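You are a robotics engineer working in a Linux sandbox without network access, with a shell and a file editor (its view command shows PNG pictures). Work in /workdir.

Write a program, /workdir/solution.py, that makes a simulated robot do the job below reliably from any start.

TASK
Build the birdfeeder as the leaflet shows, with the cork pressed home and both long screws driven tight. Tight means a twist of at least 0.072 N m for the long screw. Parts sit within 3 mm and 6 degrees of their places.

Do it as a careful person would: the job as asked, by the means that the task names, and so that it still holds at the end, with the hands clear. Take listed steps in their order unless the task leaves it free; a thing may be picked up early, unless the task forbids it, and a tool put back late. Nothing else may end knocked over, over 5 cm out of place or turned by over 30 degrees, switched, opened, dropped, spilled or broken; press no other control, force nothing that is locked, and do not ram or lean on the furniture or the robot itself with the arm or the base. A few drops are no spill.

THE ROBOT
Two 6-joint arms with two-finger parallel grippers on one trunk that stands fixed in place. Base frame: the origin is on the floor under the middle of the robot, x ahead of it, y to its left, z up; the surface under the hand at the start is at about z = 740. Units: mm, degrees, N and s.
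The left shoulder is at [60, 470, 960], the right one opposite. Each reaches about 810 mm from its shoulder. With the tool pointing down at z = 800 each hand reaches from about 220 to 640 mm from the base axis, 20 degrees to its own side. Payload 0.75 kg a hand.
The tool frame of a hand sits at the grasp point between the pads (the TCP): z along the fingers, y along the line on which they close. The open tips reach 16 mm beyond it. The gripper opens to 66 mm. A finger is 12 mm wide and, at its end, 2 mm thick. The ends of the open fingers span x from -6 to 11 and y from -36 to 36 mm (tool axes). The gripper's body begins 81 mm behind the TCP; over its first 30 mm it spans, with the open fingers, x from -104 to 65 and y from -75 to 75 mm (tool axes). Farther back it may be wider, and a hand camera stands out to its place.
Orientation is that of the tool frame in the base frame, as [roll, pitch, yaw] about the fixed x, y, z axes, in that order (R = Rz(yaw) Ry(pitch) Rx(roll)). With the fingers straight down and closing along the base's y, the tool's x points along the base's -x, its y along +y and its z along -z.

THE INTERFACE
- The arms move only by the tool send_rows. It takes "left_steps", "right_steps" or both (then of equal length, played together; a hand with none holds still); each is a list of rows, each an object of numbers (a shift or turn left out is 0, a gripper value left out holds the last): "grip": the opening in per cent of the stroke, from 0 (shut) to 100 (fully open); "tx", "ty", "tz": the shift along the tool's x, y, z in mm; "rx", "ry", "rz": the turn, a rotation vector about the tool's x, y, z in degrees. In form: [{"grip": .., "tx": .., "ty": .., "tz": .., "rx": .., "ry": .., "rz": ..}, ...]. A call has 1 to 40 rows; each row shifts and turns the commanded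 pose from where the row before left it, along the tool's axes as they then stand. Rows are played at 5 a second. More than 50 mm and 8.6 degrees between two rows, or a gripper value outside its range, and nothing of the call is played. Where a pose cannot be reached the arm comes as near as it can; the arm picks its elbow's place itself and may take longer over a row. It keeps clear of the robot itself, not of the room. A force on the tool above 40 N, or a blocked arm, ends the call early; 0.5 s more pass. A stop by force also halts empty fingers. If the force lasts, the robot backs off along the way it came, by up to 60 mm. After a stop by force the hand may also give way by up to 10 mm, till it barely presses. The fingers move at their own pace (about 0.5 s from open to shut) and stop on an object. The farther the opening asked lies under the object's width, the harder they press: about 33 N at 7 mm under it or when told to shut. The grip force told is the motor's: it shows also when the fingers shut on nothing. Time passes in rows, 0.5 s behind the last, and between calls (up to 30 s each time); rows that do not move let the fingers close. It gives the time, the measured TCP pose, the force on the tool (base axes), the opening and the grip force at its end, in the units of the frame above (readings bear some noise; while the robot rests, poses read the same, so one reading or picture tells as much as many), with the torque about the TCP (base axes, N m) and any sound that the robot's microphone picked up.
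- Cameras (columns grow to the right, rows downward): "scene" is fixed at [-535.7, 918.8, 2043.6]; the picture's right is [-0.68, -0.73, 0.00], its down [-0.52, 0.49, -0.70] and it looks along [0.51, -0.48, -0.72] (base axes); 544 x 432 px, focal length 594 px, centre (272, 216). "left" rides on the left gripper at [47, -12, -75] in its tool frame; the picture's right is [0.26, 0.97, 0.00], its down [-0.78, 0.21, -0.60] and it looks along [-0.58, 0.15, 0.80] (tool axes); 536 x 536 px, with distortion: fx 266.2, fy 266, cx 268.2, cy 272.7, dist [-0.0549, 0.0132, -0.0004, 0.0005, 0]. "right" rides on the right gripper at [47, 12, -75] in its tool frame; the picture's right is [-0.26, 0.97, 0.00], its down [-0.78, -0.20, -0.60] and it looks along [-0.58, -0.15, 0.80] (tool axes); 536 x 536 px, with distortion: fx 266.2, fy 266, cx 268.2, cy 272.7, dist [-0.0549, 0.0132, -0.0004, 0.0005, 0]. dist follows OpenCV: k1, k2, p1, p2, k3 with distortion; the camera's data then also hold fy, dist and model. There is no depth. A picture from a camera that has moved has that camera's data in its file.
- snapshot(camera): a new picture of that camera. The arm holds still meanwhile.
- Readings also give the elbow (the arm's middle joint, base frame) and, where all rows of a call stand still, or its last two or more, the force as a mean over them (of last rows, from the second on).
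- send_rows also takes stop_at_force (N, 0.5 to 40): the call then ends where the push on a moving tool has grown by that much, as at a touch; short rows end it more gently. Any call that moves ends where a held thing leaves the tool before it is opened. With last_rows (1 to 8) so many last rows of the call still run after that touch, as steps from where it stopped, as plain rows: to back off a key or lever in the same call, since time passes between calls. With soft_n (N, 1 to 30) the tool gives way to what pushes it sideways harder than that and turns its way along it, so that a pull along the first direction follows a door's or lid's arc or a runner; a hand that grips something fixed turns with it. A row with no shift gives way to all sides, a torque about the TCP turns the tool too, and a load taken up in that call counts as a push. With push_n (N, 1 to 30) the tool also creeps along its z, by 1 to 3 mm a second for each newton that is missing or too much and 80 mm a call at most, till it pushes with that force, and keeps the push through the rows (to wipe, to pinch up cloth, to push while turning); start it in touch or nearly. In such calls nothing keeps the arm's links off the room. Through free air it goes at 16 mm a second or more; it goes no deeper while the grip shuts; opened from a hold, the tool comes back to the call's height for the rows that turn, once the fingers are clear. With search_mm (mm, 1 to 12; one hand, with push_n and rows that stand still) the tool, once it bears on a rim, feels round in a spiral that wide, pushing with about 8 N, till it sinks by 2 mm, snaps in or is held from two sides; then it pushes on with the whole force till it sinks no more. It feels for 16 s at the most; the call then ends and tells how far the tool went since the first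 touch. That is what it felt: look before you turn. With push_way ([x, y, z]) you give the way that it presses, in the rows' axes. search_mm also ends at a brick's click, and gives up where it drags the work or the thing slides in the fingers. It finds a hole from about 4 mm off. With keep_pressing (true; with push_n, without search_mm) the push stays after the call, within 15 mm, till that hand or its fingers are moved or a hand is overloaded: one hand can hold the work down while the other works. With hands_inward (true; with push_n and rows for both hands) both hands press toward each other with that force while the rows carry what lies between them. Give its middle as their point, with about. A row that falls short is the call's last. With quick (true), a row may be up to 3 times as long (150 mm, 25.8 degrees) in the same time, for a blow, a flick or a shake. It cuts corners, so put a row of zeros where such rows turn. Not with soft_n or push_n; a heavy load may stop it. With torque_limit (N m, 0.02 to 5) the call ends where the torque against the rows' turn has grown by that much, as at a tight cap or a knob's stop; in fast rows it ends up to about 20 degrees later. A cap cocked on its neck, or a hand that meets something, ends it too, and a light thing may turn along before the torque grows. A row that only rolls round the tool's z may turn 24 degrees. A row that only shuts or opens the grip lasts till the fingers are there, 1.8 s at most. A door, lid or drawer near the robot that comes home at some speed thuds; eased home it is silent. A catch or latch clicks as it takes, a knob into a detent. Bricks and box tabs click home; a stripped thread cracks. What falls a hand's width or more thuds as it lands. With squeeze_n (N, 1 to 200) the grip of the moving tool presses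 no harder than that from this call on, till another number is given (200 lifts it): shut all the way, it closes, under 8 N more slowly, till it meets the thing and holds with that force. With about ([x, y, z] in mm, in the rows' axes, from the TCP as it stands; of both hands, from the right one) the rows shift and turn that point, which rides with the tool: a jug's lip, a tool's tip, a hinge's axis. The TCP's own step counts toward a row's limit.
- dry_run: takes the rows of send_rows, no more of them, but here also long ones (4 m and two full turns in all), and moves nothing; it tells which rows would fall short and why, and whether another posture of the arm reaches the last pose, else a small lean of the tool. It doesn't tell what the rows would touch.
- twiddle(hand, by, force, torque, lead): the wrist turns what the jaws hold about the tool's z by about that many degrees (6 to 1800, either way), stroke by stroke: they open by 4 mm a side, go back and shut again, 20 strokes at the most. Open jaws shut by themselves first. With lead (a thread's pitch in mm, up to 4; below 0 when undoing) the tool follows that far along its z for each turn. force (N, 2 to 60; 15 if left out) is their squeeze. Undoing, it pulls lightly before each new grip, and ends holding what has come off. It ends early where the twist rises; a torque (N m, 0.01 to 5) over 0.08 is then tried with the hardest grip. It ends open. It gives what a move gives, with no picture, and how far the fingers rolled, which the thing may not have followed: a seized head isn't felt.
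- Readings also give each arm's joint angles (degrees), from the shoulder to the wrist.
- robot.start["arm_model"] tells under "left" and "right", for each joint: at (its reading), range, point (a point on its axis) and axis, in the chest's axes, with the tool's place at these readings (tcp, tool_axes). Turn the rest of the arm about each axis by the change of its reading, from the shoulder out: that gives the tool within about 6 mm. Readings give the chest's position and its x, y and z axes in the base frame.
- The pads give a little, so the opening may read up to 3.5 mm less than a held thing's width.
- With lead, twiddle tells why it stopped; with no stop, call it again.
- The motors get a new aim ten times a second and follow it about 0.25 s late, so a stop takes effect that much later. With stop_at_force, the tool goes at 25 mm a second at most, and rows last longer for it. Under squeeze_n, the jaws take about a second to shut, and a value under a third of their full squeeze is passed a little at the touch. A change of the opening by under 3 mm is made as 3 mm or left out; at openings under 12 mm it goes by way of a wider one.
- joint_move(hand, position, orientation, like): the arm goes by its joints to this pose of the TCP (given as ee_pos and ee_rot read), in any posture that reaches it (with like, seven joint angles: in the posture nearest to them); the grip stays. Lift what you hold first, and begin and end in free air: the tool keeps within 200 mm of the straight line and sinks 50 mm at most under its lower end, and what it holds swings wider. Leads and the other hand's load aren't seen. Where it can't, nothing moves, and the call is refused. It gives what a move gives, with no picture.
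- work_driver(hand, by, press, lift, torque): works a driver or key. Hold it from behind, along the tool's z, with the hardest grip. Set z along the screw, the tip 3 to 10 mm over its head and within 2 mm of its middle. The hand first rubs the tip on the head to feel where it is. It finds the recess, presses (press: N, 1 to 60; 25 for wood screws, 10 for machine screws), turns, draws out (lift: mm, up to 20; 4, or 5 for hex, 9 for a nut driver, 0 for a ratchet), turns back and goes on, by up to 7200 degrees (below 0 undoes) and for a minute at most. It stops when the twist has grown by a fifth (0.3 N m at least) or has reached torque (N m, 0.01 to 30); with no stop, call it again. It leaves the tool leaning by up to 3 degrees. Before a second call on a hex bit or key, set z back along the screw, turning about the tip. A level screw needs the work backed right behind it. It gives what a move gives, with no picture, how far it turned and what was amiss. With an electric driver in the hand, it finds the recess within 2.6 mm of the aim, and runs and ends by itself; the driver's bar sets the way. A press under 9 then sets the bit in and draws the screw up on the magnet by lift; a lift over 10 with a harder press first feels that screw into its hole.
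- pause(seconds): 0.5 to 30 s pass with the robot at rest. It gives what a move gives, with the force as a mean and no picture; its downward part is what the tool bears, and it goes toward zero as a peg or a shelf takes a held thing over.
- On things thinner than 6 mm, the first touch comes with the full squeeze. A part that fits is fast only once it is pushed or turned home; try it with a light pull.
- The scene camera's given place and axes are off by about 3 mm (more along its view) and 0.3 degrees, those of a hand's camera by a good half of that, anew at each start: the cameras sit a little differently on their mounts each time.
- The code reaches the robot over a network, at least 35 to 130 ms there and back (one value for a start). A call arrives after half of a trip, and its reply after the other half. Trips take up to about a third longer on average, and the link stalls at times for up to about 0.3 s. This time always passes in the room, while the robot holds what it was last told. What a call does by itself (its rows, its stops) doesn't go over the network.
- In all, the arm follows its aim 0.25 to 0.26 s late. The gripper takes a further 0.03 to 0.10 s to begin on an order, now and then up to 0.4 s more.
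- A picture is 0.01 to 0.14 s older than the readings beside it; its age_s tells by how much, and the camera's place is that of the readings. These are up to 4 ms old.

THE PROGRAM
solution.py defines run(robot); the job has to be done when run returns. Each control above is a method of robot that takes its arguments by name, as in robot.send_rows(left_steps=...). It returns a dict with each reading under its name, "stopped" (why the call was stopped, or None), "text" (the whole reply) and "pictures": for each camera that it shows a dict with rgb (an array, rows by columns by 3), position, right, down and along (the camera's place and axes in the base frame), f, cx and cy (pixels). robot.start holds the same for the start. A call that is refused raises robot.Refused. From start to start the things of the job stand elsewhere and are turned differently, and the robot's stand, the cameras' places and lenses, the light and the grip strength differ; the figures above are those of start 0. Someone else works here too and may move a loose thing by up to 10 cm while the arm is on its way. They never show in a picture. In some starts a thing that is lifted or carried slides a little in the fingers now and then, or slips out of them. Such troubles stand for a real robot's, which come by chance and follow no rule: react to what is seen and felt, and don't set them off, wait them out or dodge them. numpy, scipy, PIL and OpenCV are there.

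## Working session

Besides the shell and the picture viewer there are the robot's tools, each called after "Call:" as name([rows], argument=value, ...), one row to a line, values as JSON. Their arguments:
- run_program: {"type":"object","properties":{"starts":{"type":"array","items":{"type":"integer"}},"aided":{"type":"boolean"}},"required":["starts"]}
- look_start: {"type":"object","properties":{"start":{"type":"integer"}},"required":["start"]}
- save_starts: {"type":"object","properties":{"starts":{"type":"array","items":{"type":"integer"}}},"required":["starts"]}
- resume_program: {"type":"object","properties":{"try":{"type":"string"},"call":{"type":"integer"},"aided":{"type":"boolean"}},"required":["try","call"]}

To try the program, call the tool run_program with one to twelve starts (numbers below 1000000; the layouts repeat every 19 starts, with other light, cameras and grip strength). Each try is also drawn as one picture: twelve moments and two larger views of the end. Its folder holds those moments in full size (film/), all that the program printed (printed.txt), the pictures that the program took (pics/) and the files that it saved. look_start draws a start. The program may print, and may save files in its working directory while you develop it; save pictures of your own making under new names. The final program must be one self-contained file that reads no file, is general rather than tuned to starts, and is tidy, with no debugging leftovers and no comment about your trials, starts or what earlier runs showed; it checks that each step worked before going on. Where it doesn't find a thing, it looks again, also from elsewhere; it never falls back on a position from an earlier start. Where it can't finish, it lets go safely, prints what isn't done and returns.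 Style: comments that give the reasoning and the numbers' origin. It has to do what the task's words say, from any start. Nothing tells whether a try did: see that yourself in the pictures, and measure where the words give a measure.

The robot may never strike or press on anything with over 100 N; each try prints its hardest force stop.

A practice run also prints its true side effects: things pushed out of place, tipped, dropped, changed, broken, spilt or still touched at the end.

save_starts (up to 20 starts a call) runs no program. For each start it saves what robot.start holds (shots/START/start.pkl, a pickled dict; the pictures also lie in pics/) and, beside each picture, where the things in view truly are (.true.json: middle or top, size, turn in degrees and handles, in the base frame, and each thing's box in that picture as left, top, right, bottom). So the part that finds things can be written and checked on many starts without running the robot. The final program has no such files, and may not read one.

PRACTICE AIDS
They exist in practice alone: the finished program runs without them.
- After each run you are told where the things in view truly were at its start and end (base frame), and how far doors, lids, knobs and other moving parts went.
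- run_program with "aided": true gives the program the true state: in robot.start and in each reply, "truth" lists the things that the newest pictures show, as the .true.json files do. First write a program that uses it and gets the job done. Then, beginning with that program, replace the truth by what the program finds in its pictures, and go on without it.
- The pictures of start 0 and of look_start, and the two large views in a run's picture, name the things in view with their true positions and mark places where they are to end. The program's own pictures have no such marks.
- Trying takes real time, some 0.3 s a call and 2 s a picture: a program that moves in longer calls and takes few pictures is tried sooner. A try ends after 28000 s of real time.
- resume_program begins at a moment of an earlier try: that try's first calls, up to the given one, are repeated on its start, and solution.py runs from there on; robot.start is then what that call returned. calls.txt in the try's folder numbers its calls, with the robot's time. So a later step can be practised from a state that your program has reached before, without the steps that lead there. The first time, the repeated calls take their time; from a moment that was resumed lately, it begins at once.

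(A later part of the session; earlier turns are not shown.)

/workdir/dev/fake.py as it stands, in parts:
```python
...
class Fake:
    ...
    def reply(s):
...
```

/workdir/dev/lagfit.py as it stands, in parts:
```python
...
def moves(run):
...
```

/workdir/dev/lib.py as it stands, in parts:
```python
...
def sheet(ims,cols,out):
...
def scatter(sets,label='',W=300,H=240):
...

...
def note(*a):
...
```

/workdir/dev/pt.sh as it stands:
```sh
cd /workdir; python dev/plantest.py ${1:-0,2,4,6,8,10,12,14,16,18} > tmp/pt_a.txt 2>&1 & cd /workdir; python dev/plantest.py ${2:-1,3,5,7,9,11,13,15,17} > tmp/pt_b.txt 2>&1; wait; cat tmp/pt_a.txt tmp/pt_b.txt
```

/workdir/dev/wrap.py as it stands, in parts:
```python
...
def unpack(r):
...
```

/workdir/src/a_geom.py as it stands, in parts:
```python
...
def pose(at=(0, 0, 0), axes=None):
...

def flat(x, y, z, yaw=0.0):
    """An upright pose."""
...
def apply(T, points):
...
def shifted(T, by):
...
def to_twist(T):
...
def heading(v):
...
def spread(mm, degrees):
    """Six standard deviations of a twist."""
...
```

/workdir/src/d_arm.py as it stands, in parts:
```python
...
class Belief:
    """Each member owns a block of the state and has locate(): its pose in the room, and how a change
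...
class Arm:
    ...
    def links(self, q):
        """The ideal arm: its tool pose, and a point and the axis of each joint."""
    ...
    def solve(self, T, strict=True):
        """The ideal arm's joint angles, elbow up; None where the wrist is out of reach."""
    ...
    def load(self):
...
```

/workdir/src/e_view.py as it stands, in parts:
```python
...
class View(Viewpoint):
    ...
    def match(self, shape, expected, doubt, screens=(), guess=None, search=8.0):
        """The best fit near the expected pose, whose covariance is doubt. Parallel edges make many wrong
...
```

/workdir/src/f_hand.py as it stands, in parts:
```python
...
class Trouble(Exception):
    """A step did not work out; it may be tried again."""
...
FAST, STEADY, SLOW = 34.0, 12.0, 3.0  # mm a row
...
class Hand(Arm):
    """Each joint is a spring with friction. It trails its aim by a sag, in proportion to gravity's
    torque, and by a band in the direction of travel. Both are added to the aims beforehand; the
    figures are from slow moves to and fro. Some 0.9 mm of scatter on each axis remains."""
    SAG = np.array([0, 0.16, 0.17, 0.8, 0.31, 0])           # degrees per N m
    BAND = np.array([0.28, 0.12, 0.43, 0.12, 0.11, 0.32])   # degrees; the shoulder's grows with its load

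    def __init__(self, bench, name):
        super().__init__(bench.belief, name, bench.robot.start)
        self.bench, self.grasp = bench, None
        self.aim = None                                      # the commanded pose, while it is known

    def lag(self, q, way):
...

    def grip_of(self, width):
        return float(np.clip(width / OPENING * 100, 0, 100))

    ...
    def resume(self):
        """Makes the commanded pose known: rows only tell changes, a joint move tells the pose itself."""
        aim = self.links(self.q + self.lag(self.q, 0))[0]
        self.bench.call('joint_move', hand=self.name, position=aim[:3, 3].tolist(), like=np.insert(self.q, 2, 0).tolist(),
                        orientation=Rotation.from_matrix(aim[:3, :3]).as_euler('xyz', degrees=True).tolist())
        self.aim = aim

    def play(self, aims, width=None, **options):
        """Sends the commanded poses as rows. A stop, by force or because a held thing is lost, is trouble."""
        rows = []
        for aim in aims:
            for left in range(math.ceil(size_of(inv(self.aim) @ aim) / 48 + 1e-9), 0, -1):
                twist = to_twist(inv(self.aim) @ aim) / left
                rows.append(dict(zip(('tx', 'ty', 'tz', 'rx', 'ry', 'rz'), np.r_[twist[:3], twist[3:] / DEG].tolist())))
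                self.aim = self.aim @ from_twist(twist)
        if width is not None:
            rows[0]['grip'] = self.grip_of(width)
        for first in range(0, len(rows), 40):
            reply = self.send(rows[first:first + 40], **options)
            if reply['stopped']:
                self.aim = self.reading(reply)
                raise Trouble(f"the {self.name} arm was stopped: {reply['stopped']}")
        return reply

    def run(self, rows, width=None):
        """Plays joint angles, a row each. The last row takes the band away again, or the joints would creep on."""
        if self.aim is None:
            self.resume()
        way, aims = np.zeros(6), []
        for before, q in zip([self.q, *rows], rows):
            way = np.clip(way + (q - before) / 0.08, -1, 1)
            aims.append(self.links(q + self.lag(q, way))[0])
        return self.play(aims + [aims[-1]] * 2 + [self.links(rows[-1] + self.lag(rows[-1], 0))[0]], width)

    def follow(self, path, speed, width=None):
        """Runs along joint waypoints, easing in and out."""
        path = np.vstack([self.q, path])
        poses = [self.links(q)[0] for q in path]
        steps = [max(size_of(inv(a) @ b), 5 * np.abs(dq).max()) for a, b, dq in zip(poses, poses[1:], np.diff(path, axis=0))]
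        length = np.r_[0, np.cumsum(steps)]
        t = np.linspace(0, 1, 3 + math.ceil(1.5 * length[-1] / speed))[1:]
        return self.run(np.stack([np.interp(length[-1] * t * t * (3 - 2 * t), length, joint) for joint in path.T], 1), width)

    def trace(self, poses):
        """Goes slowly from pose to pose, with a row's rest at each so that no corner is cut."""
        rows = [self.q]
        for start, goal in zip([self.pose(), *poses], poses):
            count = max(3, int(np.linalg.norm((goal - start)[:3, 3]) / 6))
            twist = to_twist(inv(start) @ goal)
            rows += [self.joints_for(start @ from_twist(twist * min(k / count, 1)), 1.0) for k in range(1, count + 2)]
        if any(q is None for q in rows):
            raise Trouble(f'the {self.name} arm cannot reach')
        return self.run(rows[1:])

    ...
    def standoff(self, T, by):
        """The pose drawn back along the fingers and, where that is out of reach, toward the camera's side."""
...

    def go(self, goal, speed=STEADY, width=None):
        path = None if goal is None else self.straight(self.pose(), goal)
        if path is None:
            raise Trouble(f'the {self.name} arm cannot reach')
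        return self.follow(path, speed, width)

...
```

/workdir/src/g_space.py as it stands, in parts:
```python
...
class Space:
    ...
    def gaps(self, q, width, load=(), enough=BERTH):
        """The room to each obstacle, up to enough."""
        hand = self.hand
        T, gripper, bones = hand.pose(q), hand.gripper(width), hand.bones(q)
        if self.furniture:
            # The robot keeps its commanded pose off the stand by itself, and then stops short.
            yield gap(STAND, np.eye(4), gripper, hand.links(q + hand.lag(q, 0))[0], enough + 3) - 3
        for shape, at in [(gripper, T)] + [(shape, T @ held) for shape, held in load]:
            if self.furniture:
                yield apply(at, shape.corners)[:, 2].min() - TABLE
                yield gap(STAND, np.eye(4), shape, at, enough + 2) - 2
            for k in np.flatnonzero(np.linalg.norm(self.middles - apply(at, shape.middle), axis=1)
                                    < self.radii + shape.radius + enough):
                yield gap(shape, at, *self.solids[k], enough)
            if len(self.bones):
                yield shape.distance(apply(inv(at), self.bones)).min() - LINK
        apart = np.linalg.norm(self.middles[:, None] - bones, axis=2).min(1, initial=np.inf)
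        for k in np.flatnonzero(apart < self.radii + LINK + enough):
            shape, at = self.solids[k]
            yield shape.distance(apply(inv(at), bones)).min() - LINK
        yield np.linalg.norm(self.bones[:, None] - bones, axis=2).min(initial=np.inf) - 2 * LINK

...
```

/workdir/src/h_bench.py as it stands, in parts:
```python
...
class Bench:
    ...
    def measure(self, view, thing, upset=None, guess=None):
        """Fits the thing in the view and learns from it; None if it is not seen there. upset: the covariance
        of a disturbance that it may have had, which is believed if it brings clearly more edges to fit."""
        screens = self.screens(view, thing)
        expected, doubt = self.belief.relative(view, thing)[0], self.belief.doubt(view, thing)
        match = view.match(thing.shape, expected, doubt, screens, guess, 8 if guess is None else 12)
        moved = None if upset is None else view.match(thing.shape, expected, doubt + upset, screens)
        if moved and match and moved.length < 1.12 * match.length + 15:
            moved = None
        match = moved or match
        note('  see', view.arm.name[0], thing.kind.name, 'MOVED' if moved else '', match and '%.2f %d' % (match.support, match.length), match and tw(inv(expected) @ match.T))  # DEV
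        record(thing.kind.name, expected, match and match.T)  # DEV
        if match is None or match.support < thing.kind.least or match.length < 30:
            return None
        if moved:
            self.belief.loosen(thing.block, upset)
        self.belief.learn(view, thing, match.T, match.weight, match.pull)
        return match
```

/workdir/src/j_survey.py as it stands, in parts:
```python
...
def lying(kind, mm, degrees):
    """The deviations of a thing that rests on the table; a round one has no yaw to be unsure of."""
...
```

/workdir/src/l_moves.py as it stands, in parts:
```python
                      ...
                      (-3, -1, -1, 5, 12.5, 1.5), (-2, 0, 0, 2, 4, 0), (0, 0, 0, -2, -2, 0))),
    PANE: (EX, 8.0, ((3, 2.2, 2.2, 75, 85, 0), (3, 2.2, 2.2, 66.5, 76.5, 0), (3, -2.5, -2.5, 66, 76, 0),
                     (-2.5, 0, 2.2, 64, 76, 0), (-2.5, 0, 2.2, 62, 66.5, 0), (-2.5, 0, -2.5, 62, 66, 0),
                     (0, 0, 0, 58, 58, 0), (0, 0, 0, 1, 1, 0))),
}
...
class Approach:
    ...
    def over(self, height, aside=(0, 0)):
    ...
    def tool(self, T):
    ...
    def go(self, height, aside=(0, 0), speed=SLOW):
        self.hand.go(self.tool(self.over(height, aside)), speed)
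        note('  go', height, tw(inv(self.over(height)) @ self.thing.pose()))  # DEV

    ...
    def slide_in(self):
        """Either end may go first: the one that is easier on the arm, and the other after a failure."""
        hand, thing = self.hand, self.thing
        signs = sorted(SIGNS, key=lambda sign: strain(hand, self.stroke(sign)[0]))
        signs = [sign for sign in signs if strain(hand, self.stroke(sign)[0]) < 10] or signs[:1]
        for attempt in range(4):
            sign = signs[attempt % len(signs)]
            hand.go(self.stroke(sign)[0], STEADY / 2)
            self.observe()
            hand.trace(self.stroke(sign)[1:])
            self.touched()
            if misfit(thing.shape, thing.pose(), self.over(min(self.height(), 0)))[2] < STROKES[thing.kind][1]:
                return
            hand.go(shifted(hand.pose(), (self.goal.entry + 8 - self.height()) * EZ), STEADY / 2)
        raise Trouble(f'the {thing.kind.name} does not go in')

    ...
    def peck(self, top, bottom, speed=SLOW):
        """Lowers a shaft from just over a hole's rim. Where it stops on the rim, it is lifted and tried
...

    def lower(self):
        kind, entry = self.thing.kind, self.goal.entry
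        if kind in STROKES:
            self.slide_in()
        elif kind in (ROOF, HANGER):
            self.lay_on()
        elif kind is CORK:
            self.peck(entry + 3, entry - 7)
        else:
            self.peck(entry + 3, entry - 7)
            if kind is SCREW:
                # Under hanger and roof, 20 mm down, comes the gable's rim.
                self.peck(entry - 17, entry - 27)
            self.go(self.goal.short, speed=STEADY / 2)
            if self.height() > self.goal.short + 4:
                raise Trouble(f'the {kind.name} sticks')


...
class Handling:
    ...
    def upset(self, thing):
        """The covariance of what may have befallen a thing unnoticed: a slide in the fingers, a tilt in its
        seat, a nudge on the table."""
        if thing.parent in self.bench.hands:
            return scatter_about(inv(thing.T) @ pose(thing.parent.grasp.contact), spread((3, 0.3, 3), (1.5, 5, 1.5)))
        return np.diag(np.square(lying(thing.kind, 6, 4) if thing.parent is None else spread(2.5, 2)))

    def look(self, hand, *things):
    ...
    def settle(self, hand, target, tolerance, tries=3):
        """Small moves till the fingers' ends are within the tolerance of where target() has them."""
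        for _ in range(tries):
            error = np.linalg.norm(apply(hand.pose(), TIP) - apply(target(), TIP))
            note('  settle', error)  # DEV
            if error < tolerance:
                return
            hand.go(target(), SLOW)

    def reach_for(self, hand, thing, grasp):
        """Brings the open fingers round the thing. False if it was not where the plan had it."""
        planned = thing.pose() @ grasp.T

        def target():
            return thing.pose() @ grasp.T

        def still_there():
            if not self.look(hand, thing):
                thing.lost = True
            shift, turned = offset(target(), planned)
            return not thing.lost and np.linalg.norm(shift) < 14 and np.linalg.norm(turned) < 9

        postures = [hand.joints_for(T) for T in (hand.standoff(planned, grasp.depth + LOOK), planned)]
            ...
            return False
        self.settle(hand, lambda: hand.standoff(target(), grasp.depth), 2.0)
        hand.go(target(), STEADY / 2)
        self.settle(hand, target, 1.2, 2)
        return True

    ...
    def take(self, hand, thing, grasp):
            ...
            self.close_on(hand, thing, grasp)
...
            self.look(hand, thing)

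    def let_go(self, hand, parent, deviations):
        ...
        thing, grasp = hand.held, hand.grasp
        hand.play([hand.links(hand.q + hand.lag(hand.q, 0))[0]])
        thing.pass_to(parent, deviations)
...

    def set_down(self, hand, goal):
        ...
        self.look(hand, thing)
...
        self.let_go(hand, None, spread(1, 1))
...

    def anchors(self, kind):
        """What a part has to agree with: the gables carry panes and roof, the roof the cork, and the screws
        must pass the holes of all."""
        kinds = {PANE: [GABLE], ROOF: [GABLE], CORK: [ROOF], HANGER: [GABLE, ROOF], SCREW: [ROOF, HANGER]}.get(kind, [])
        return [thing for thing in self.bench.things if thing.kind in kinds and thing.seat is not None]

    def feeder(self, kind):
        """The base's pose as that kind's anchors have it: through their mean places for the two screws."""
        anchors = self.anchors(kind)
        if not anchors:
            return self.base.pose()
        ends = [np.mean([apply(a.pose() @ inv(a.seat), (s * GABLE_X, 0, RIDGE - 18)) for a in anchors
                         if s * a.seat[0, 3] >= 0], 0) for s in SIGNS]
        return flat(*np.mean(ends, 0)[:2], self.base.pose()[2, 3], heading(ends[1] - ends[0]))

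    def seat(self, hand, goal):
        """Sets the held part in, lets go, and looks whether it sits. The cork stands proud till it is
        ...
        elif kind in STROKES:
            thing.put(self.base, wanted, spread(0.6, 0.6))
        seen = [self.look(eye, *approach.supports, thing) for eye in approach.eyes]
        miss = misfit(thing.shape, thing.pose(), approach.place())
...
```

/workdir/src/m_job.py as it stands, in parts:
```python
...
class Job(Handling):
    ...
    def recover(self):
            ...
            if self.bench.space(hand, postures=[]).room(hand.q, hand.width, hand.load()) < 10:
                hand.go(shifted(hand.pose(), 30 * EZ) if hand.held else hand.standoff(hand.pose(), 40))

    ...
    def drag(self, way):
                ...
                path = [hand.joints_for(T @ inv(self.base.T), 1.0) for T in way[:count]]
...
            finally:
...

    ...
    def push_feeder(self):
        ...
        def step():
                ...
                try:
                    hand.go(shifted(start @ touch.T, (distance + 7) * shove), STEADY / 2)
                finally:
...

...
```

View /workdir/tmp/a.png

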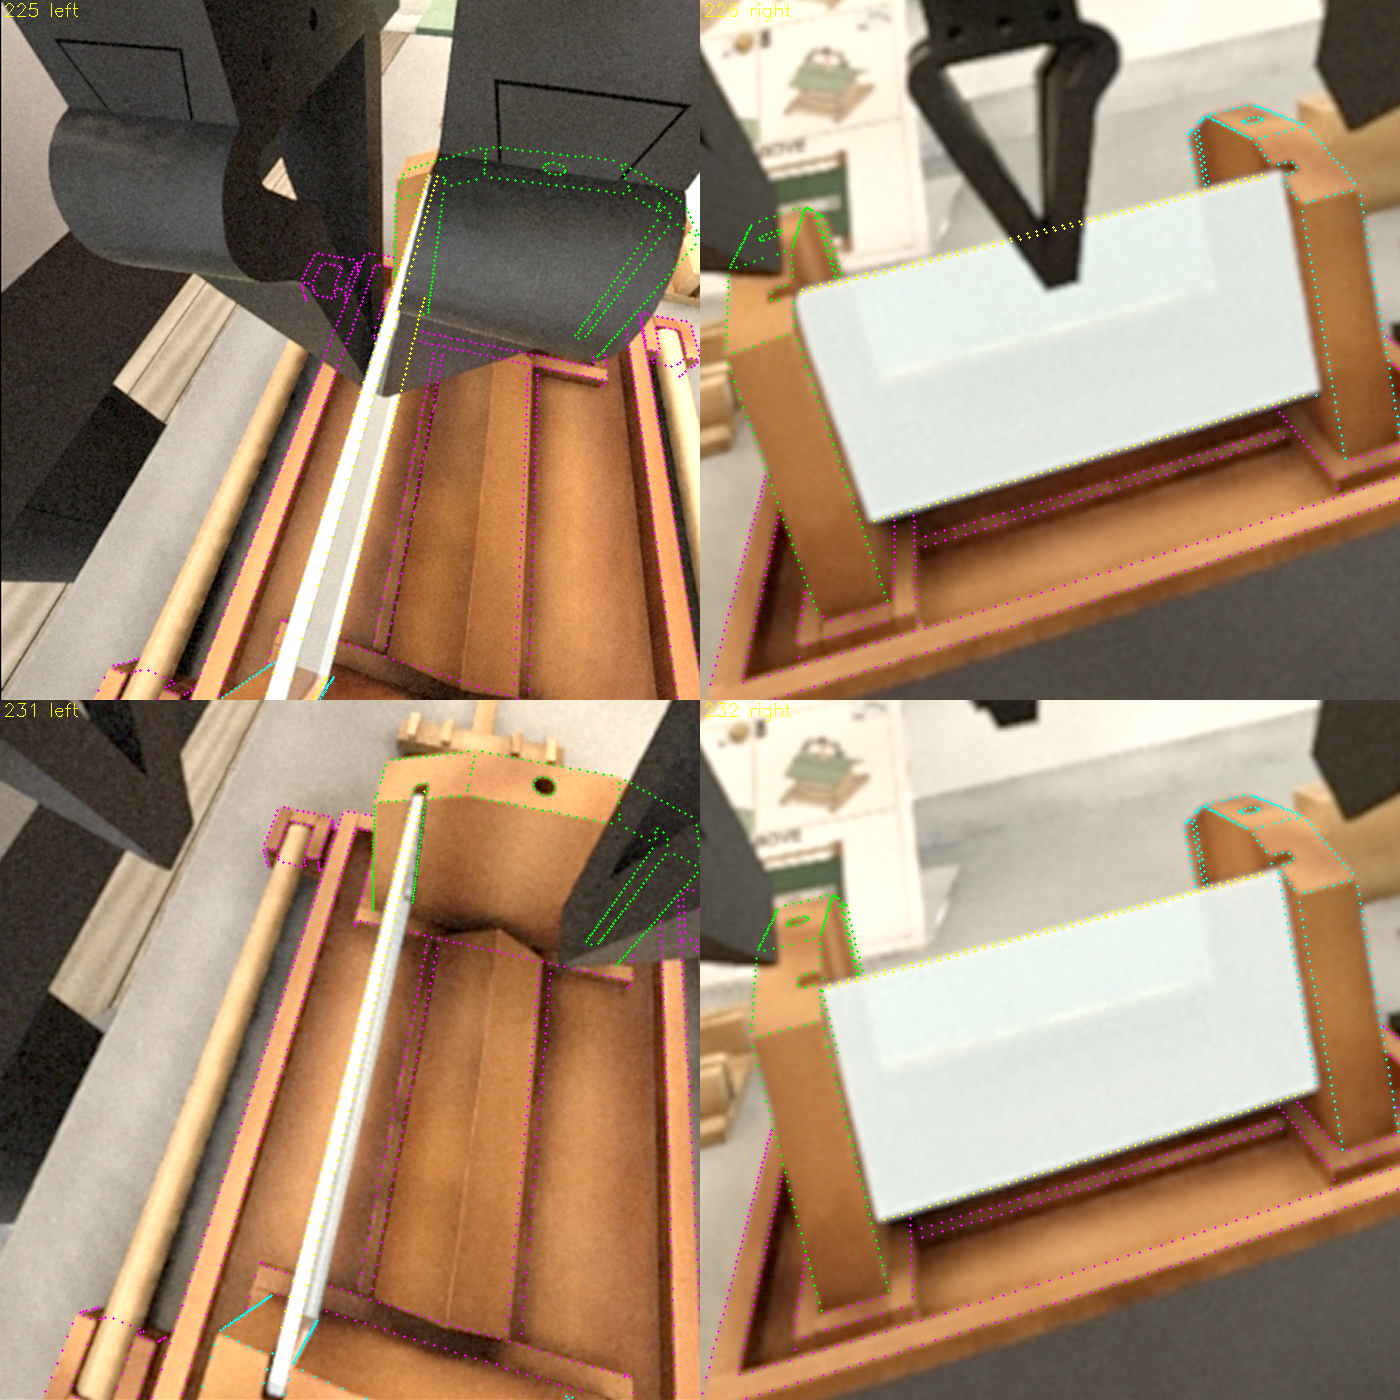

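```bash
cd /workdir && cat > dev/lag2.py <<'EOF'
exec(open('/workdir/dev/lagfit.py').read().split("if __name__")[0])
runs=[glob.glob('/workdir/runs/'+a+'*')[0] for a in sys.argv[1].split(',')]
M=[m for run in runs for m in moves(run) if m['i']<int(sys.argv[2])]
ims=[]
for j in range(6):
    S=[m for m in M if m['w']>15 or 1]
    goal=np.array([m['cm'][-1,j]+Hand.SAG[j]*m['tau'][j] for m in S]); q=np.array([m['q'][j] for m in S]); q0=np.array([m['q0'][j] for m in S])
    d=goal-q0; e=q-goal; side=np.array([m['h']=='left' for m in S]); t=np.array([m['tau'][j] for m in S])
    x=np.sign(d)*np.log10(1+np.abs(d)/.05)
    ims.append(scatter([(x[side],e[side].clip(-.7,.7),(0,0,255)),(x[~side],e[~side].clip(-.7,.7),(255,0,0)),(np.linspace(-3,3,60),np.zeros(60),(0,0,0)),(np.zeros(20),np.linspace(-.7,.7,20),(0,0,0))],f'q{j+1}',480,330))
    for nm,k in (('L',side),('R',~side)):
        big=k&(np.abs(d)>.3)&(np.abs(e)<.8); print(j+1,nm,'n',big.sum(),'mean %.2f along %.2f sd %.2f'%(e[big].mean(),(e*np.sign(d))[big].mean(),e[big].std()),end=' | ')
    print()
sheet(ims,3,'/workdir/tmp/a.png')
EOF
python dev/lag2.py 015 280
```

```text
1 L n 51 mean 0.03 along -0.07 sd 0.15 | 1 R n 13 mean -0.03 along -0.02 sd 0.07 | 
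2 L n 80 mean -0.09 along -0.00 sd 0.22 | 2 R n 16 mean 0.09 along 0.00 sd 0.19 | 
3 L n 76 mean 0.07 along -0.02 sd 0.29 | 3 R n 15 mean -0.06 along 0.06 sd 0.21 | 
4 L n 55 mean -0.04 along 0.00 sd 0.15 | 4 R n 15 mean 0.02 along 0.01 sd 0.15 | 
5 L n 89 mean 0.06 along -0.03 sd 0.26 | 5 R n 15 mean -0.11 along 0.03 sd 0.18 | 
6 L n 59 mean -0.06 along 0.01 sd 0.19 | 6 R n 16 mean 0.05 along -0.00 sd 0.18 | 
```

View /workdir/tmp/a.png

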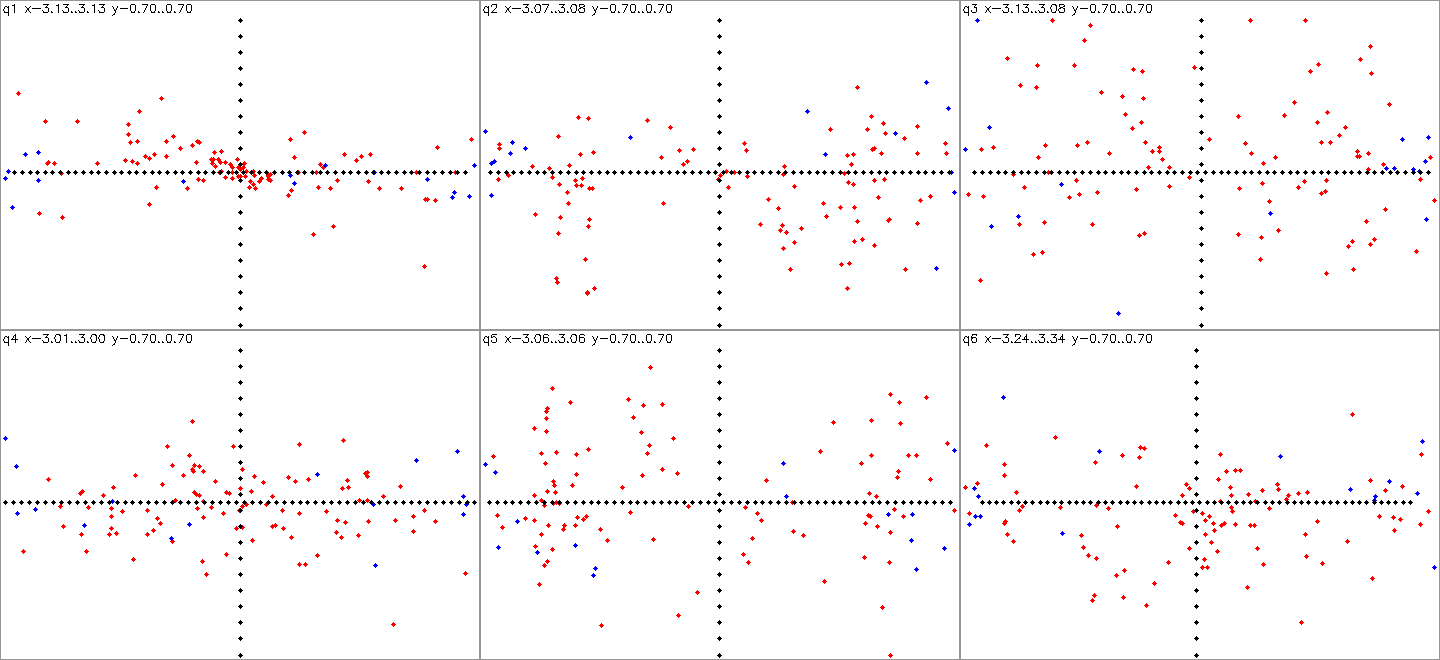

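```bash
cd /workdir && cat > dev/lag3.py <<'EOF'
exec(open('/workdir/dev/lagfit.py').read().split("if __name__")[0])
run=glob.glob('/workdir/runs/'+sys.argv[1]+'*')[0]
M=[m for m in moves(run) if int(sys.argv[2])<=m['i']<int(sys.argv[3]) and m['h']=='left']
L=load(run); A=Arm(Belief(),'left',unpack(L[0][2]))
for m in M:
    goal=m['cm'][-1]+Hand.SAG*m['tau']; G,T=A.links(goal)[0],A.links(m['q'])[0]
    print(m['i'],len(m['cm']),'w%2.0f'%m['w'],np.round(G[:3,3]).astype(int),'move',np.round((G-A.links(m['q0'])[0])[:3,3],0),'err',np.round((T-G)[:3,3],1),'dq',np.round(m['q']-goal,2))
EOF
python dev/lag3.py 015 46 280 | cut -c1-150
```

```text
49 12 w52 [273  72 797] move [ -0. -11. -53.] err [ 0.  -1.4 -0.1] dq [-0.    0.18 -0.29  0.29  0.1  -0.31]
51 14 w52 [273  66 763] move [ -0.  -5. -33.] err [-0.2  1.3 -1.3] dq [ 0.    0.11  0.09 -0.25  0.08  0.21]
52 6 w52 [273  66 763] move [ 0. -1.  1.] err [-0.4 -0.7 -0. ] dq [ 0.02  0.04 -0.06  0.27 -0.02 -0.47]
54 12 w39 [274  65 789] move [ 1.  0. 25.] err [ 0.5 -0.9  0.5] dq [ 0.02  0.08 -0.28 -0.07  0.18  0.06]
56 21 w39 [466  66 809] move [192.   1.  20.] err [-2.3  1.2 -1.6] dq [ 0.05  0.09  0.11  0.06  0.48 -0.09]
60 12 w39 [463  64 793] move [ -1.  -2. -16.] err [-2.3 -0.7 -1.8] dq [ 0.18  0.2  -0.04  0.07  0.24 -0.02]
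63 23 w39 [465  68 776] move [  4.   4. -14.] err [1.2 0.  1.8] dq [-0.08 -0.2   0.04 -0.02 -0.13 -0.09]
68 15 w50 [467  83 857] move [ 1. 15. 78.] err [-0.7 -0.2 -1.5] dq [ 0.04  0.02  0.26  0.08 -0.28  0.15]
74 12 w66 [397  59 848] move [-6. -3. -1.] err [-0.3  1.7 -0.2] dq [-0.04 -0.24  0.48 -0.15 -0.13 -0.04]
76 12 w22 [396  59 793] move [ -0.  -2. -55.] err [ 0.1  0.8 -2. ] dq [-0.04  0.26 -0.09 -0.04  0.08 -0.05]
78 7 w22 [397  58 793] move [ 0. -1.  2.] err [ 0.9 -0.5  0.6] dq [-0.07 -0.14  0.15  0.09 -0.41 -0.13]
79 10 w22 [396  58 775] move [ -1.   0. -19.] err [-0.7  2.6 -0.7] dq [-0.01 -0.42  1.   -0.33 -0.57  0.15]
80 8 w22 [396  58 775] move [ 1. -3.  1.] err [-1.   1.  -1.1] dq [-0.02 -0.06  0.37  0.11 -0.15 -0.37]
81 7 w22 [396  58 775] move [ 1. -1.  1.] err [ 0.1  1.9 -0.7] dq [-0.04 -0.02  0.2  -0.27  0.1   0.06]
83 22 w 8 [267  28 775] move [-130.  -32.    1.] err [ 3.   2.7 -1.1] dq [-0.43 -0.02  0.31 -0.05 -0.22  0.1 ]
86 13 w18 [271  31 836] move [ 1. -0. 63.] err [ 1.2 -0.3 -0.9] dq [-0.05  0.16 -0.1  -0.17 -0.14 -0.21]
90 14 w66 [395 321 832] move [ -0.  34. -42.] err [-0.1 -0.   0.8] dq [ 0.04 -0.16  0.07 -0.06 -0.   -0.06]
92 12 w24 [392 332 778] move [ -3.  11. -55.] err [-1.6 -0.3 -1. ] dq [ 0.22  0.09  0.17 -0.14 -0.01 -0.25]
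94 7 w24 [392 332 779] move [2. 0. 1.] err [ 0.2  0.5 -1. ] dq [-0.07  0.1   0.1  -0.12 -0.28  0.  ]
95 10 w24 [392 336 761] move [ -1.   3. -17.] err [-0.3 -0.3  0.1] dq [ 0.07 -0.04  0.07 -0.04 -0.06  0.08]
97 12 w10 [392 336 786] move [ 0.  0. 25.] err [0.5 0.1 0. ] dq [-0.02 -0.06  0.1  -0.16 -0.25 -0.45]
100 37 w10 [433  37 798] move [ -14. -124.  -98.] err [-1.   2.2 -1.4] dq [-0.07 -0.13  0.52 -0.04 -0.01 -0.05]
104 10 w10 [433  32 784] move [ -0.  -6. -15.] err [-1.8  2.7 -2.3] dq [-0.03 -0.14  0.72 -0.09 -0.07 -0.2 ]
107 19 w10 [433  35 766] move [  2.   0. -15.] err [ 1.6  2.  -0.2] dq [-0.28  0.08 -0.12  0.07  0.23 -0.15]
112 13 w22 [445  50 827] move [ 9. 14. 61.] err [ 0.3 -0.3  0.2] dq [ 0.06 -0.21  0.34 -0.13 -0.48 -0.11]
117 13 w66 [286 308 829] move [-24.  22. -44.] err [-1.5  1.2 -0.7] dq [-0.15 -0.16  0.46  0.17 -0.27 -0.35]
119 12 w20 [269 306 776] move [-16.  -3. -52.] err [-0.3  0.  -0.6] dq [ 0.05 -0.03  0.21  0.01 -0.38 -0.01]
121 7 w20 [269 306 776] move [ 0. -0.  1.] err [-0.9  0.7 -0.3] dq [ 0.   -0.    0.14 -0.03 -0.   -0.22]
122 10 w20 [264 306 759] move [ -4.  -1. -17.] err [-2.1  1.9 -0.2] dq [-0.07 -0.06  0.32 -0.09  0.13 -0.11]
123 7 w20 [264 306 759] move [ 2. -2.  0.] err [-0.   0.3 -0.2] dq [-0.01  0.1  -0.08 -0.11  0.13 -0.04]
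125 12 w10 [264 306 784] move [ 1.  0. 25.] err [-0.3 -0.3 -0.2] dq [ 0.02  0.03  0.02  0.12 -0.06 -0.55]
129 36 w10 [246  31 803] move [ -43. -122.  -94.] err [0.8 2.5 0.2] dq [-0.12 -0.23  0.4  -0.22  0.03  0.09]
134 12 w10 [245  27 788] move [ -1.  -5. -16.] err [-0.9  0.9 -1. ] dq [ 0.11  0.    0.23 -0.15 -0.11  0.18]
137 19 w10 [245  30 770] move [  1.   2. -17.] err [0.8 2.2 0.2] dq [-0.1  -0.32  0.6  -0.26 -0.36  0.01]
142 13 w21 [247  33 833] move [ 1.  1. 63.] err [-0.8  0.3  0.9] dq [ 0.05 -0.48  0.67  0.05 -0.71 -0.26]
147 33 w66 [491 436 920] move [ 32. 179. -69.] err [ 1.6  1.2 -0.2] dq [-0.19  0.13 -0.17  0.01 -0.2  -0.1 ]
149 12 w36 [491 435 865] move [ -2.  -2. -55.] err [ 0.1  0.5 -0.1] dq [-0.08  0.2  -0.32  0.06  0.43  0.01]
151 7 w36 [491 435 865] move [-0. -0.  0.] err [ 0.5 -0.2 -0.2] dq [-0.04  0.21 -0.3   0.14  0.26 -0.3 ]
152 14 w36 [491 434 832] move [ -1.  -0. -33.] err [ 2.5 -0.6 -1. ] dq [-0.02  0.39 -0.46  0.15 -0.12 -0.21]
153 7 w36 [491 434 832] move [-2.  1.  1.] err [ 1.4 -0.7 -0.7] dq [-0.07  0.24 -0.27  0.37 -0.08 -0.39]
154 6 w36 [491 434 832] move [-1.  1.  1.] err [ 0.7 -0.6 -0.3] dq [-0.03  0.07 -0.05  0.26 -0.17 -0.28]
156 12 w17 [492 434 857] move [ 0.  0. 26.] err [ 1.3 -1.1 -0.8] dq [ 0.02  0.25 -0.24  0.26 -0.1  -0.3 ]
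161 7 w17 [337 112 880] move [-1.  0. -7.] err [ 0.7 -0.6  0.1] dq [-0.03  0.03 -0.07 -0.01 -0.17  0.07]
164 14 w17 [339 110 863] move [  2.  -2. -17.] err [-0.4 -0.6 -0.9] dq [ 0.08  0.11 -0.    0.01 -0.11 -0.24]
167 23 w17 [335 111 845] move [ -4.   2. -17.] err [2.1 0.7 1.6] dq [-0.25 -0.07 -0.22 -0.04  0.23  0.04]
172 15 w28 [337 115 925] move [ 1.  2. 78.] err [0.1 0.4 1.6] dq [-0.04 -0.28  0.12 -0.02 -0.06  0.1 ]
177 7 w66 [401 480 916] move [-1.  8. -2.] err [-0.2 -0.4  1.7] dq [ 0.05 -0.35  0.09  0.04 -0.02 -0.28]
179 13 w36 [384 486 864] move [-17.   6. -54.] err [-0.1 -0.1 -0.2] dq [ 0.07  0.04  0.01 -0.1   0.01  0.08]
181 14 w36 [373 489 831] move [-11.   4. -33.] err [1.5 0.9 0.8] dq [-0.07  0.08 -0.34 -0.18  0.23  0.04]
182 6 w36 [373 489 831] move [-1. -1. -1.] err [0.4 0.6 0.3] dq [-0.02  0.05 -0.13 -0.16  0.15 -0.09]
184 12 w17 [374 490 857] move [ 0.  0. 25.] err [ 0.9 -0.6  0.5] dq [ 0.04 -0.06 -0.09  0.11 -0.06 -0.44]
189 29 w17 [333 -42 882] move [-112. -179.  -94.] err [-1.6  2.1 -0. ] dq [ 0.12 -0.45  0.84 -0.14 -0.07  0.12]
192 17 w17 [328 -42 866] move [ -3.  -1. -16.] err [-1.4  0.4  2.1] dq [ 0.08 -0.53  0.58  0.05 -0.29 -0.18]
195 23 w17 [332 -43 849] move [  6.  -2. -19.] err [-0.2  1.4  1.4] dq [ 0.14 -0.34  0.49 -0.56  0.03  0.3 ]
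200 16 w29 [304 -40 925] move [-27.   2.  75.] err [-0.8  1.2  2.4] dq [ 0.08 -0.5   0.49 -0.14 -0.03 -0.34]
205 35 w66 [516 267 896] move [ 57. 139. -12.] err [-2.7 -0.7  2.2] dq [ 0.23 -0.56  0.52 -0.07  0.07 -0.04]
207 13 w21 [520 267 841] move [  7.   1. -57.] err [-2.4 -1.7  0.5] dq [ 0.34 -0.04 -0.04 -0.11  0.52  0.07]
209 7 w21 [520 267 841] move [ 3.  2. -1.] err [-0.  -1.7  0.6] dq [ 0.16 -0.03 -0.08  0.03 -0.05 -0.06]
210 12 w21 [520 267 814] move [ -0.   1. -28.] err [-2.3  0.7  1.6] dq [ 0.12 -0.42  0.46 -0.24  0.22  0.22]
211 7 w21 [520 267 814] move [ 2. -1. -2.] err [-2.2  0.7  1.6] dq [ 0.14 -0.32  0.27 -0.29  0.45  0.25]
212 7 w21 [520 267 814] move [ 2. -1. -2.] err [-2.1  0.6  1.4] dq [ 0.14 -0.28  0.23 -0.29  0.44  0.25]
214 14 w 2 [520 267 848] move [ 0.  0. 32.] err [-0.   0.2  2.8] dq [-0.02 -0.4   0.14 -0.01  0.04  0.03]
216 27 w 2 [305  40 941] move [-215. -228.   90.] err [-0.3  1.   0.2] dq [ 0.   -0.06  0.07 -0.08  0.22 -0.08]
221 17 w 2 [302  44 925] move [ -3.   4. -17.] err [-0.6 -0.9  1.9] dq [ 0.06 -0.03 -0.33  0.12  0.32 -0.26]
224 37 w 2 [305  41 847] move [  3.  -2. -80.] err [-0.2  0.3  1.2] dq [ 0.02 -0.22  0.14 -0.03  0.    0.03]
229 15 w13 [305  43 920] move [ 1.  0. 72.] err [-0.  -0.6  3.1] dq [ 0.06 -0.14 -0.37 -0.05  0.36 -0.18]
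234 11 w66 [305  38 927] move [ 0.  0. -0.] err [-0.8 -0.7  0.5] dq [ 0.09  0.11 -0.28  0.05  0.3  -0.02]
236 12 w20 [304  37 872] move [ -0.   0. -55.] err [-1.1  1.1  1.5] dq [ 0.04 -0.22  0.1   0.03  0.38 -0.1 ]
238 7 w20 [304  37 872] move [ 1. -1. -1.] err [-1.1  2.  -0. ] dq [-0.02 -0.01  0.02  0.1   0.62 -0.1 ]
239 7 w20 [304  37 872] move [ 1. -2.  0.] err [-0.6  1.1  0.1] dq [ 0.01  0.   -0.02  0.    0.39  0.07]
240 12 w20 [304  37 845] move [  0.  -1. -27.] err [-0.9  0.7  0.5] dq [ 0.01 -0.01 -0.1   0.15  0.46 -0.27]
241 7 w20 [304  37 845] move [ 1. -1. -0.] err [-1.7  1.2 -1.1] dq [ 0.06 -0.02  0.26  0.14  0.12 -0.1 ]
242 7 w20 [304  37 845] move [ 2. -1.  1.] err [-0.7  0.4 -1.6] dq [ 0.03 -0.07  0.46  0.04 -0.52  0.03]
244 14 w 2 [304  39 876] move [ 0.  0. 32.] err [-0.1  1.1  0.9] dq [-0.   -0.08 -0.04 -0.12  0.38 -0.04]
246 9 w 2 [305  34 938] move [ 1. -6. 61.] err [-0.9 -1.8  1.1] dq [ 0.15  0.09 -0.38  0.1   0.14  0.08]
249 18 w 2 [302  41 923] move [ -2.   9. -16.] err [-1.  -1.6  1.9] dq [ 0.14 -0.04 -0.31  0.14  0.18 -0.43]
252 37 w 2 [304  39 845] move [  3.  -0. -80.] err [-0.5  1.2  0.6] dq [ 0.04 -0.22  0.28 -0.14  0.05  0.04]
257 15 w13 [304  40 918] move [ 1.  0. 72.] err [-0.4  0.3  2. ] dq [ 0.01 -0.09 -0.23  0.04  0.46 -0.15]
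262 12 w66 [305  43 927] move [ 1.  1. -4.] err [ 0.5 -1.2  5.9] dq [ 0.05 -0.44 -0.4  -0.07  0.23  0.03]
264 13 w21 [304  43 872] move [ -2.   1. -61.] err [-0.2  1.5  2.3] dq [-0.02 -0.31  0.07 -0.12  0.42 -0.1 ]
266 8 w21 [303  42 871] move [-0. -2. -3.] err [-1.9  1.2  1.4] dq [ 0.07 -0.24  0.13  0.17  0.47 -0.03]
267 7 w21 [303  42 871] move [ 2. -1. -1.] err [-1.6  0.8  0.8] dq [ 0.04 -0.16  0.12  0.22  0.32 -0.06]
268 6 w21 [303  42 871] move [ 2. -1. -1.] err [-0.5 -0.8  0.7] dq [ 0.05 -0.12  0.06  0.12 -0.17 -0.11]
269 12 w21 [303  42 844] move [  0.   1. -28.] err [-1.1  1.   2.2] dq [ 0.06 -0.53  0.5  -0.03 -0.1  -0.02]
270 7 w21 [303  42 844] move [ 1. -1. -2.] err [-1.4  0.7  0.5] dq [ 0.06 -0.26  0.35  0.12 -0.05 -0.08]
271 6 w21 [303  42 844] move [ 1. -1. -1.] err [-1.8  0.5  0. ] dq [ 0.09 -0.27  0.47  0.17 -0.24  0.14]
273 14 w 2 [303  44 877] move [ 1.  0. 32.] err [-0.2  1.1  1.6] dq [-0.03 -0.25  0.12 -0.02  0.22 -0.1 ]
275 9 w 2 [305  42 939] move [ 2. -3. 61.] err [-2.2  1.   2.7] dq [ 0.14 -0.55  0.39  0.07  0.12 -0.03]
278 17 w 2 [302  48 923] move [ -1.   6. -19.] err [-2.7 -1.   1.3] dq [ 0.28 -0.21  0.09  0.13  0.05 -0.15]
```

```bash
cd /workdir && cat > dev/lag4.py <<'EOF'
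exec(open('/workdir/dev/lagfit.py').read().split("if __name__")[0])
from scipy.optimize import minimize
D=[]
for run in sorted(glob.glob('/workdir/runs/012*'))+[glob.glob('/workdir/runs/'+a+'*')[0] for a in sys.argv[1].split(',')]:
    L=load(run); M=moves(run)
    for h in ('left','right'):
        A=Arm(Belief(),h,unpack(L[0][2])); S=[]
        for m in M:
            if m['h']!=h or ('015' in run and (m['i']>280 or m['i'] in(63,83,107,137,167,195,224,252,262))) or ('013' in run and m['w']<60 and m['i']>52): continue
            band=Hand.BAND+np.r_[0,.09*abs(m['tau'][1]),0,0,0,0]
            q=m['q0'].copy()
            for c in m['cm']: q=np.clip(q,c+Hand.SAG*m['tau']-band,c+Hand.SAG*m['tau']+band)
            G,T=A.links(q)[0],A.links(m['q'])[0]
            e=np.r_[(T-G)[:3,3],to_twist(T@inv(G))[3:]/DEG]
            if np.abs(e[:3]).max()<5: S.append((L[m['i']][2]['t'],m['q'],e,G[:3,3]))
        if len(S)>10: D.append(S); E=np.array([s[2] for s in S]); print(run[-13:],h,len(S),'mean',E.mean(0),'sd',E.std(0),'ac1',np.array([np.corrcoef(E[1:,k],E[:-1,k])[0,1] for k in range(6)]))
def nll(p,ks,mode):
    w,b,tau,c,ell=np.exp(p); tot=0
    for S in D:
        t=np.array([s[0] for s in S]); Q=np.array([s[1] for s in S]); E=np.array([s[2] for s in S]); n=np.arange(len(t))
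        dt=np.abs(t[:,None]-t) if mode=='t' else np.abs(n[:,None]-n)
        K=w*w*np.eye(len(t))+b*b*np.exp(-dt/tau)+c*c*np.exp(-np.linalg.norm(Q[:,None]-Q,axis=2)/ell)
        Lc=np.linalg.cholesky(K)
        for k in ks: z=np.linalg.solve(Lc,E[:,k]); tot+=z@z/2+np.log(np.diag(Lc)).sum()
    return tot
for ks in ((0,1),(2,),(3,4,5)):
  for mode in 'tn':
    r=minimize(nll,np.log([.7,.7,20 if mode=='t' else 4,.4,40]),args=(ks,mode),method='Nelder-Mead',options=dict(maxfev=500)); print(ks,mode,'white,b,tau,c,ell',np.exp(r.x),'%.1f'%r.fun)
EOF
OMP_NUM_THREADS=1 python dev/lag4.py 013,015
```

```text
s/013_start20 left 21 mean [ 0.12  0.33 -0.15  0.04  0.04  0.01] sd [0.8  0.89 0.86 0.15 0.18 0.11] ac1 [-0.19 -0.01  0.32 -0.25 -0.09  0.11]
s/013_start20 right 13 mean [-0.23 -0.03 -0.57  0.05  0.05  0.02] sd [0.84 0.99 0.95 0.11 0.15 0.13] ac1 [-0.1  -0.49 -0.07 -0.38 -0.2   0.35]
s/015_start20 left 94 mean [-0.48  0.26  0.24  0.05  0.04 -0.09] sd [1.02 1.04 1.13 0.2  0.16 0.17] ac1 [0.33 0.11 0.5  0.14 0.1  0.03]
s/015_start20 right 16 mean [ 0.47 -0.04 -0.52 -0.01  0.02 -0.09] sd [0.93 0.71 0.77 0.12 0.13 0.15] ac1 [-0.07 -0.22 -0.05  0.41  0.21 -0.11]
(0, 1) t white,b,tau,c,ell [ 0.12  0.79  0.98  0.63 22.25] 131.3
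(0, 1) n white,b,tau,c,ell [ 0.71  0.3   0.05  0.65 20.38] 131.7
(2,) t white,b,tau,c,ell [  0.73   0.63 219.22   0.48  10.02] 61.6
(2,) n white,b,tau,c,ell [ 0.74  0.64 21.22  0.44 12.03] 61.4
(3, 4, 5) t white,b,tau,c,ell [1.69e-01 3.61e-02 9.81e+19 2.65e-02 7.41e+07] -545.8
(3, 4, 5) n white,b,tau,c,ell [1.62e-01 5.48e-02 9.80e+00 3.78e-02 4.06e+10] -549.5
```

```bash
cd /workdir && python - <<'EOF'
def sub(p,*pairs):
    s=open(p).read()
    for a,b in pairs:
        assert a in s,(p,a)
        s=s.replace(a,b)
    open(p,'w').write(s)
open('dev/ed.py','w').write('''def sub(p,*pairs):
    p='/workdir/src/'+p; s=open(p).read()
    for a,b in pairs:
        assert a in s,(p,a)
        s=s.replace(a,b)
    open(p,'w').write(s)
def between(p,a,b,new):
    p='/workdir/src/'+p; s=open(p).read(); i=s.index(a); j=s.index(b,i) if b else len(s)
    open(p,'w').write(s[:i]+new+s[j:])
''')
exec(open('dev/ed.py').read())
sub('f_hand.py',
("Some 0.9 mm of scatter on each axis remains.\"\"\"","""A millimetre of scatter on each axis remains. A third of it
    belongs to the posture: that share of each free move's error goes into the trim.\"\"\""""),
("    def __init__(self, bench, name):","    trim = np.zeros(3)\n\n    def __init__(self, bench, name):"),
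("def run(self, rows, width=None):","def run(self, rows, width=None, touch=False):"),
("""        way, aims = np.zeros(6), []
        for before, q in zip([self.q, *rows], rows):""","""        self.trim = self.trim * math.exp(-np.linalg.norm(rows[-1] - self.q) / 30)
        way, aims = np.zeros(6), []
        for before, q in zip([self.q, *rows], rows):"""),
("""            aims.append(self.links(q + self.lag(q, way))[0])
        return self.play(aims + [aims[-1]] * 2 + [self.links(rows[-1] + self.lag(rows[-1], 0))[0]], width)
""","""            aims.append(self.aim_for(q, way))
        self.play(aims + [aims[-1]] * 2 + [self.aim_for(rows[-1])], width)
        if not touch:
            self.trim = self.trim + np.clip((self.links(rows[-1])[0] - self.links(self.q)[0])[:3, 3], -3, 3) / 3
"""),
("    def grip_of(","""    def aim_for(self, q, way=0):
        return shifted(self.links(q + self.lag(q, way))[0], self.trim)

    def grip_of("""),
("aim = self.links(self.q + self.lag(self.q, 0))[0]","aim = self.aim_for(self.q)"),
("def follow(self, path, speed, width=None):","def follow(self, path, speed, width=None, touch=False):"),
("return self.run(np.stack([np.interp(length[-1] * t * t * (3 - 2 * t), length, joint) for joint in path.T], 1), width)",
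 "self.run(np.stack([np.interp(length[-1] * t * t * (3 - 2 * t), length, joint) for joint in path.T], 1), width, touch)"),
("return self.run(rows[1:])","self.run(rows[1:], touch=True)"),
("def go(self, goal, speed=STEADY, width=None):","def go(self, goal, speed=STEADY, width=None, touch=False):"),
("return self.follow(path, speed, width)","self.follow(path, speed, width, touch)"),
("""                raise Trouble(f"the {self.name} arm was stopped: {reply['stopped']}")
        return reply
""","""                raise Trouble(f"the {self.name} arm was stopped: {reply['stopped']}")
"""))
sub('g_space.py',("hand.links(q + hand.lag(q, 0))[0]","hand.aim_for(q)"))
sub('h_bench.py',("moved.length < 1.12 * match.length + 15:","moved.length < (1.12 * match.length + 15 if thing.seat is None else 1.2 * match.length + 40):"))
sub('l_moves.py',
("(0, 0, 0, 58, 58, 0), (0, 0, 0, 1, 1, 0))","(0, 0, 0, 57, 57, 0))"),
("PANE: (EX, 8.0,","PANE: (EX, 63.0,"),
("self.hand.go(self.tool(self.over(height, aside)), speed)","self.hand.go(self.tool(self.over(height, aside)), speed, touch=height < self.goal.entry + 2)"),
("""            self.slide_in()
        elif""","""            self.slide_in()
            if kind is PANE:
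                self.sink()
        elif"""),
("""                # Under hanger and roof, 20 mm down, comes the gable's rim.
                self.peck(entry - 17, entry - 27)
            self.go(self.goal.short, speed=STEADY / 2)
            if self.height() > self.goal.short + 4:
                raise Trouble(f'the {kind.name} sticks')
""","""                # Under hanger and roof, 20 mm down, comes the gable's rim, which stands true on the base.
                self.frame = self.supports[0].pose
                self.peck(entry - 17, entry - 27)
            self.sink()
"""),
("    def lower(self):","""    def sink(self):
        \"\"\"The rest of the way down a groove or hole, in steps that keep a jam's force under 25 N.\"\"\"
        for height in np.linspace(self.height(), self.goal.short, 2 + int((self.height() - self.goal.short) / 25))[1:]:
            self.go(height, speed=STEADY / 2)
            if self.height() > height + 6:
                raise Trouble(f'the {self.thing.kind.name} sticks')

    def lower(self):"""),
("hand.go(shifted(hand.pose(), (self.goal.entry + 8 - self.height()) * EZ), STEADY / 2)","hand.go(shifted(hand.pose(), (self.goal.entry + 8 - self.height()) * EZ), STEADY / 2, touch=True)"),
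("""        return np.diag(np.square(lying(thing.kind, 6, 4) if thing.parent is None else spread(2.5, 2)))
""","""        if thing.seat is None:
            return np.diag(np.square(lying(thing.kind, 6, 4) if thing.parent is None else spread(2.5, 2)))
        if thing.kind in (GABLE, ROOF, HANGER):
            return np.diag(np.square(spread(0.3, (0.3, 3, 0.3)) if thing.kind is GABLE else lying(thing.kind, 3, 2)))
        return None
"""),
("hand.play([hand.links(hand.q + hand.lag(hand.q, 0))[0]])","hand.play([hand.aim_for(hand.q)])"),
("hand.go(shifted(hand.pose(), thing.kind.lift * EZ), STEADY / 2)","hand.go(shifted(hand.pose(), thing.kind.lift * EZ), STEADY / 2, touch=True)"),
("hand.go(shifted(goal.T, -1.5 * EZ) @ inv(thing.T), STEADY / 2)","hand.go(shifted(goal.T, -1.5 * EZ) @ inv(thing.T), STEADY / 2, touch=True)"),
("""        self.settle(hand, lambda: hand.standoff(target(), grasp.depth), 2.0)
        hand.go(target(), STEADY / 2)
        self.settle(hand, target, 1.2, 2)
""","""        self.settle(hand, lambda: hand.standoff(target(), grasp.depth), (3, 3, 5))
        hand.go(target(), STEADY / 2)
        self.settle(hand, target, (2.5, 2.5, 1.2 if thing.kind in (WEDGE, PERCH, CORK, HANGER) else 2.5))
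"""),
("""error = np.linalg.norm(apply(hand.pose(), TIP) - apply(target(), TIP))
            note('  settle', error)  # DEV
            if error < tolerance:""","""error = apply(hand.pose(), TIP) - apply(target(), TIP)
            note('  settle', error)  # DEV
            if np.linalg.norm(error / tolerance) < 1:"""),
("""            thing.put(self.base, wanted, spread(0.6, 0.6))
""","""            thing.put(self.base, wanted, spread((0.4, 0.4, 0.3), 0.3))
"""),
("""        \"\"\"What a part has to agree with: the gables carry panes and roof, the roof the cork, and the screws
        must pass the holes of all.\"\"\"
        kinds = {PANE: [GABLE], ROOF: [GABLE], CORK: [ROOF], HANGER: [GABLE, ROOF], SCREW: [ROOF, HANGER]}.get(kind, [])""",
"""        \"\"\"The seated parts that a part of that kind rests on or passes through.\"\"\"
        kinds = {PANE: [GABLE], ROOF: [GABLE], CORK: [ROOF], HANGER: [ROOF], SCREW: [ROOF, HANGER]}.get(kind, [])"""))
between('l_moves.py','    def feeder(','    def seat(','''    def feeder(self, kind):
        """The base's pose as it counts for that kind. Roof and hanger lie loose and a little off: the cork
        goes with the roof, hanger and screws midway between all the holes that have to line up."""
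        frames = [a.pose() @ inv(a.seat) for a in self.anchors(kind) if a.kind is not GABLE]
        frames += [self.base.pose()] * (kind is not CORK or not frames)
        ends = np.mean([apply(T, [(s * GABLE_X, 0, RIDGE) for s in SIGNS]) for T in frames], 0)
        return flat(*ends.mean(0)[:2], self.base.pose()[2, 3], heading(ends[1] - ends[0]))

''')
sub('m_job.py',("hand.follow([q for q in path if q is not None], STEADY)","hand.follow([q for q in path if q is not None], STEADY, touch=True)"),
("(distance + 7) * shove), STEADY / 2)","(distance + 7) * shove), STEADY / 2, touch=True)"),
("else hand.standoff(hand.pose(), 40))","else hand.standoff(hand.pose(), 40), touch=True)"))
EOF
bash dev/pt.sh 1 0; echo '{"resume":"015_start20/ck203.pk"}' > tmp/cfg.json; ls runs/015_start20 | tr '\n' ' '; sed -n '200,206p' runs/015_start20/calls.txt | cut -c1-150
```

```text
1 ok set() calls 406 pics 158 sim 880 cpu 9 wedl7 perl5 perl8 gabl0 gabl1 panl0 panl0 roor1 corr5 hanr3 scrr3 scrr4 drir2 drir1 ["1.00 [338. 30.] ['wedge']"]
0 ok set() calls 438 pics 163 sim 994 cpu 14 wedr3 corl2 perl6 perl8 gabl0 gabl1 panl0 panl0 roor1 corl2 hanr4 scrr3 scrr4 drir2 drir1 ["5.23 [338. 30.] ['wedge', 'cork']"]
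calls.txt ck115.pk ck145.pk ck175.pk ck203.pk ck232.pk ck260.pk ck282.pk ck313.pk ck340.pk ck35.pk ck351.pk ck356.pk ck39.pk ck71.pk ck88.pk film film.png fits.pk log.pk notes.txt pics printed.txt solution.py 200 526.5 s send_rows
201 527.5 s send_rows
202 527.5 s snapshot
203 527.9 s snapshot
204 536.7 s send_rows
205 544.3 s send_rows
206 544.4 s snapshot
```

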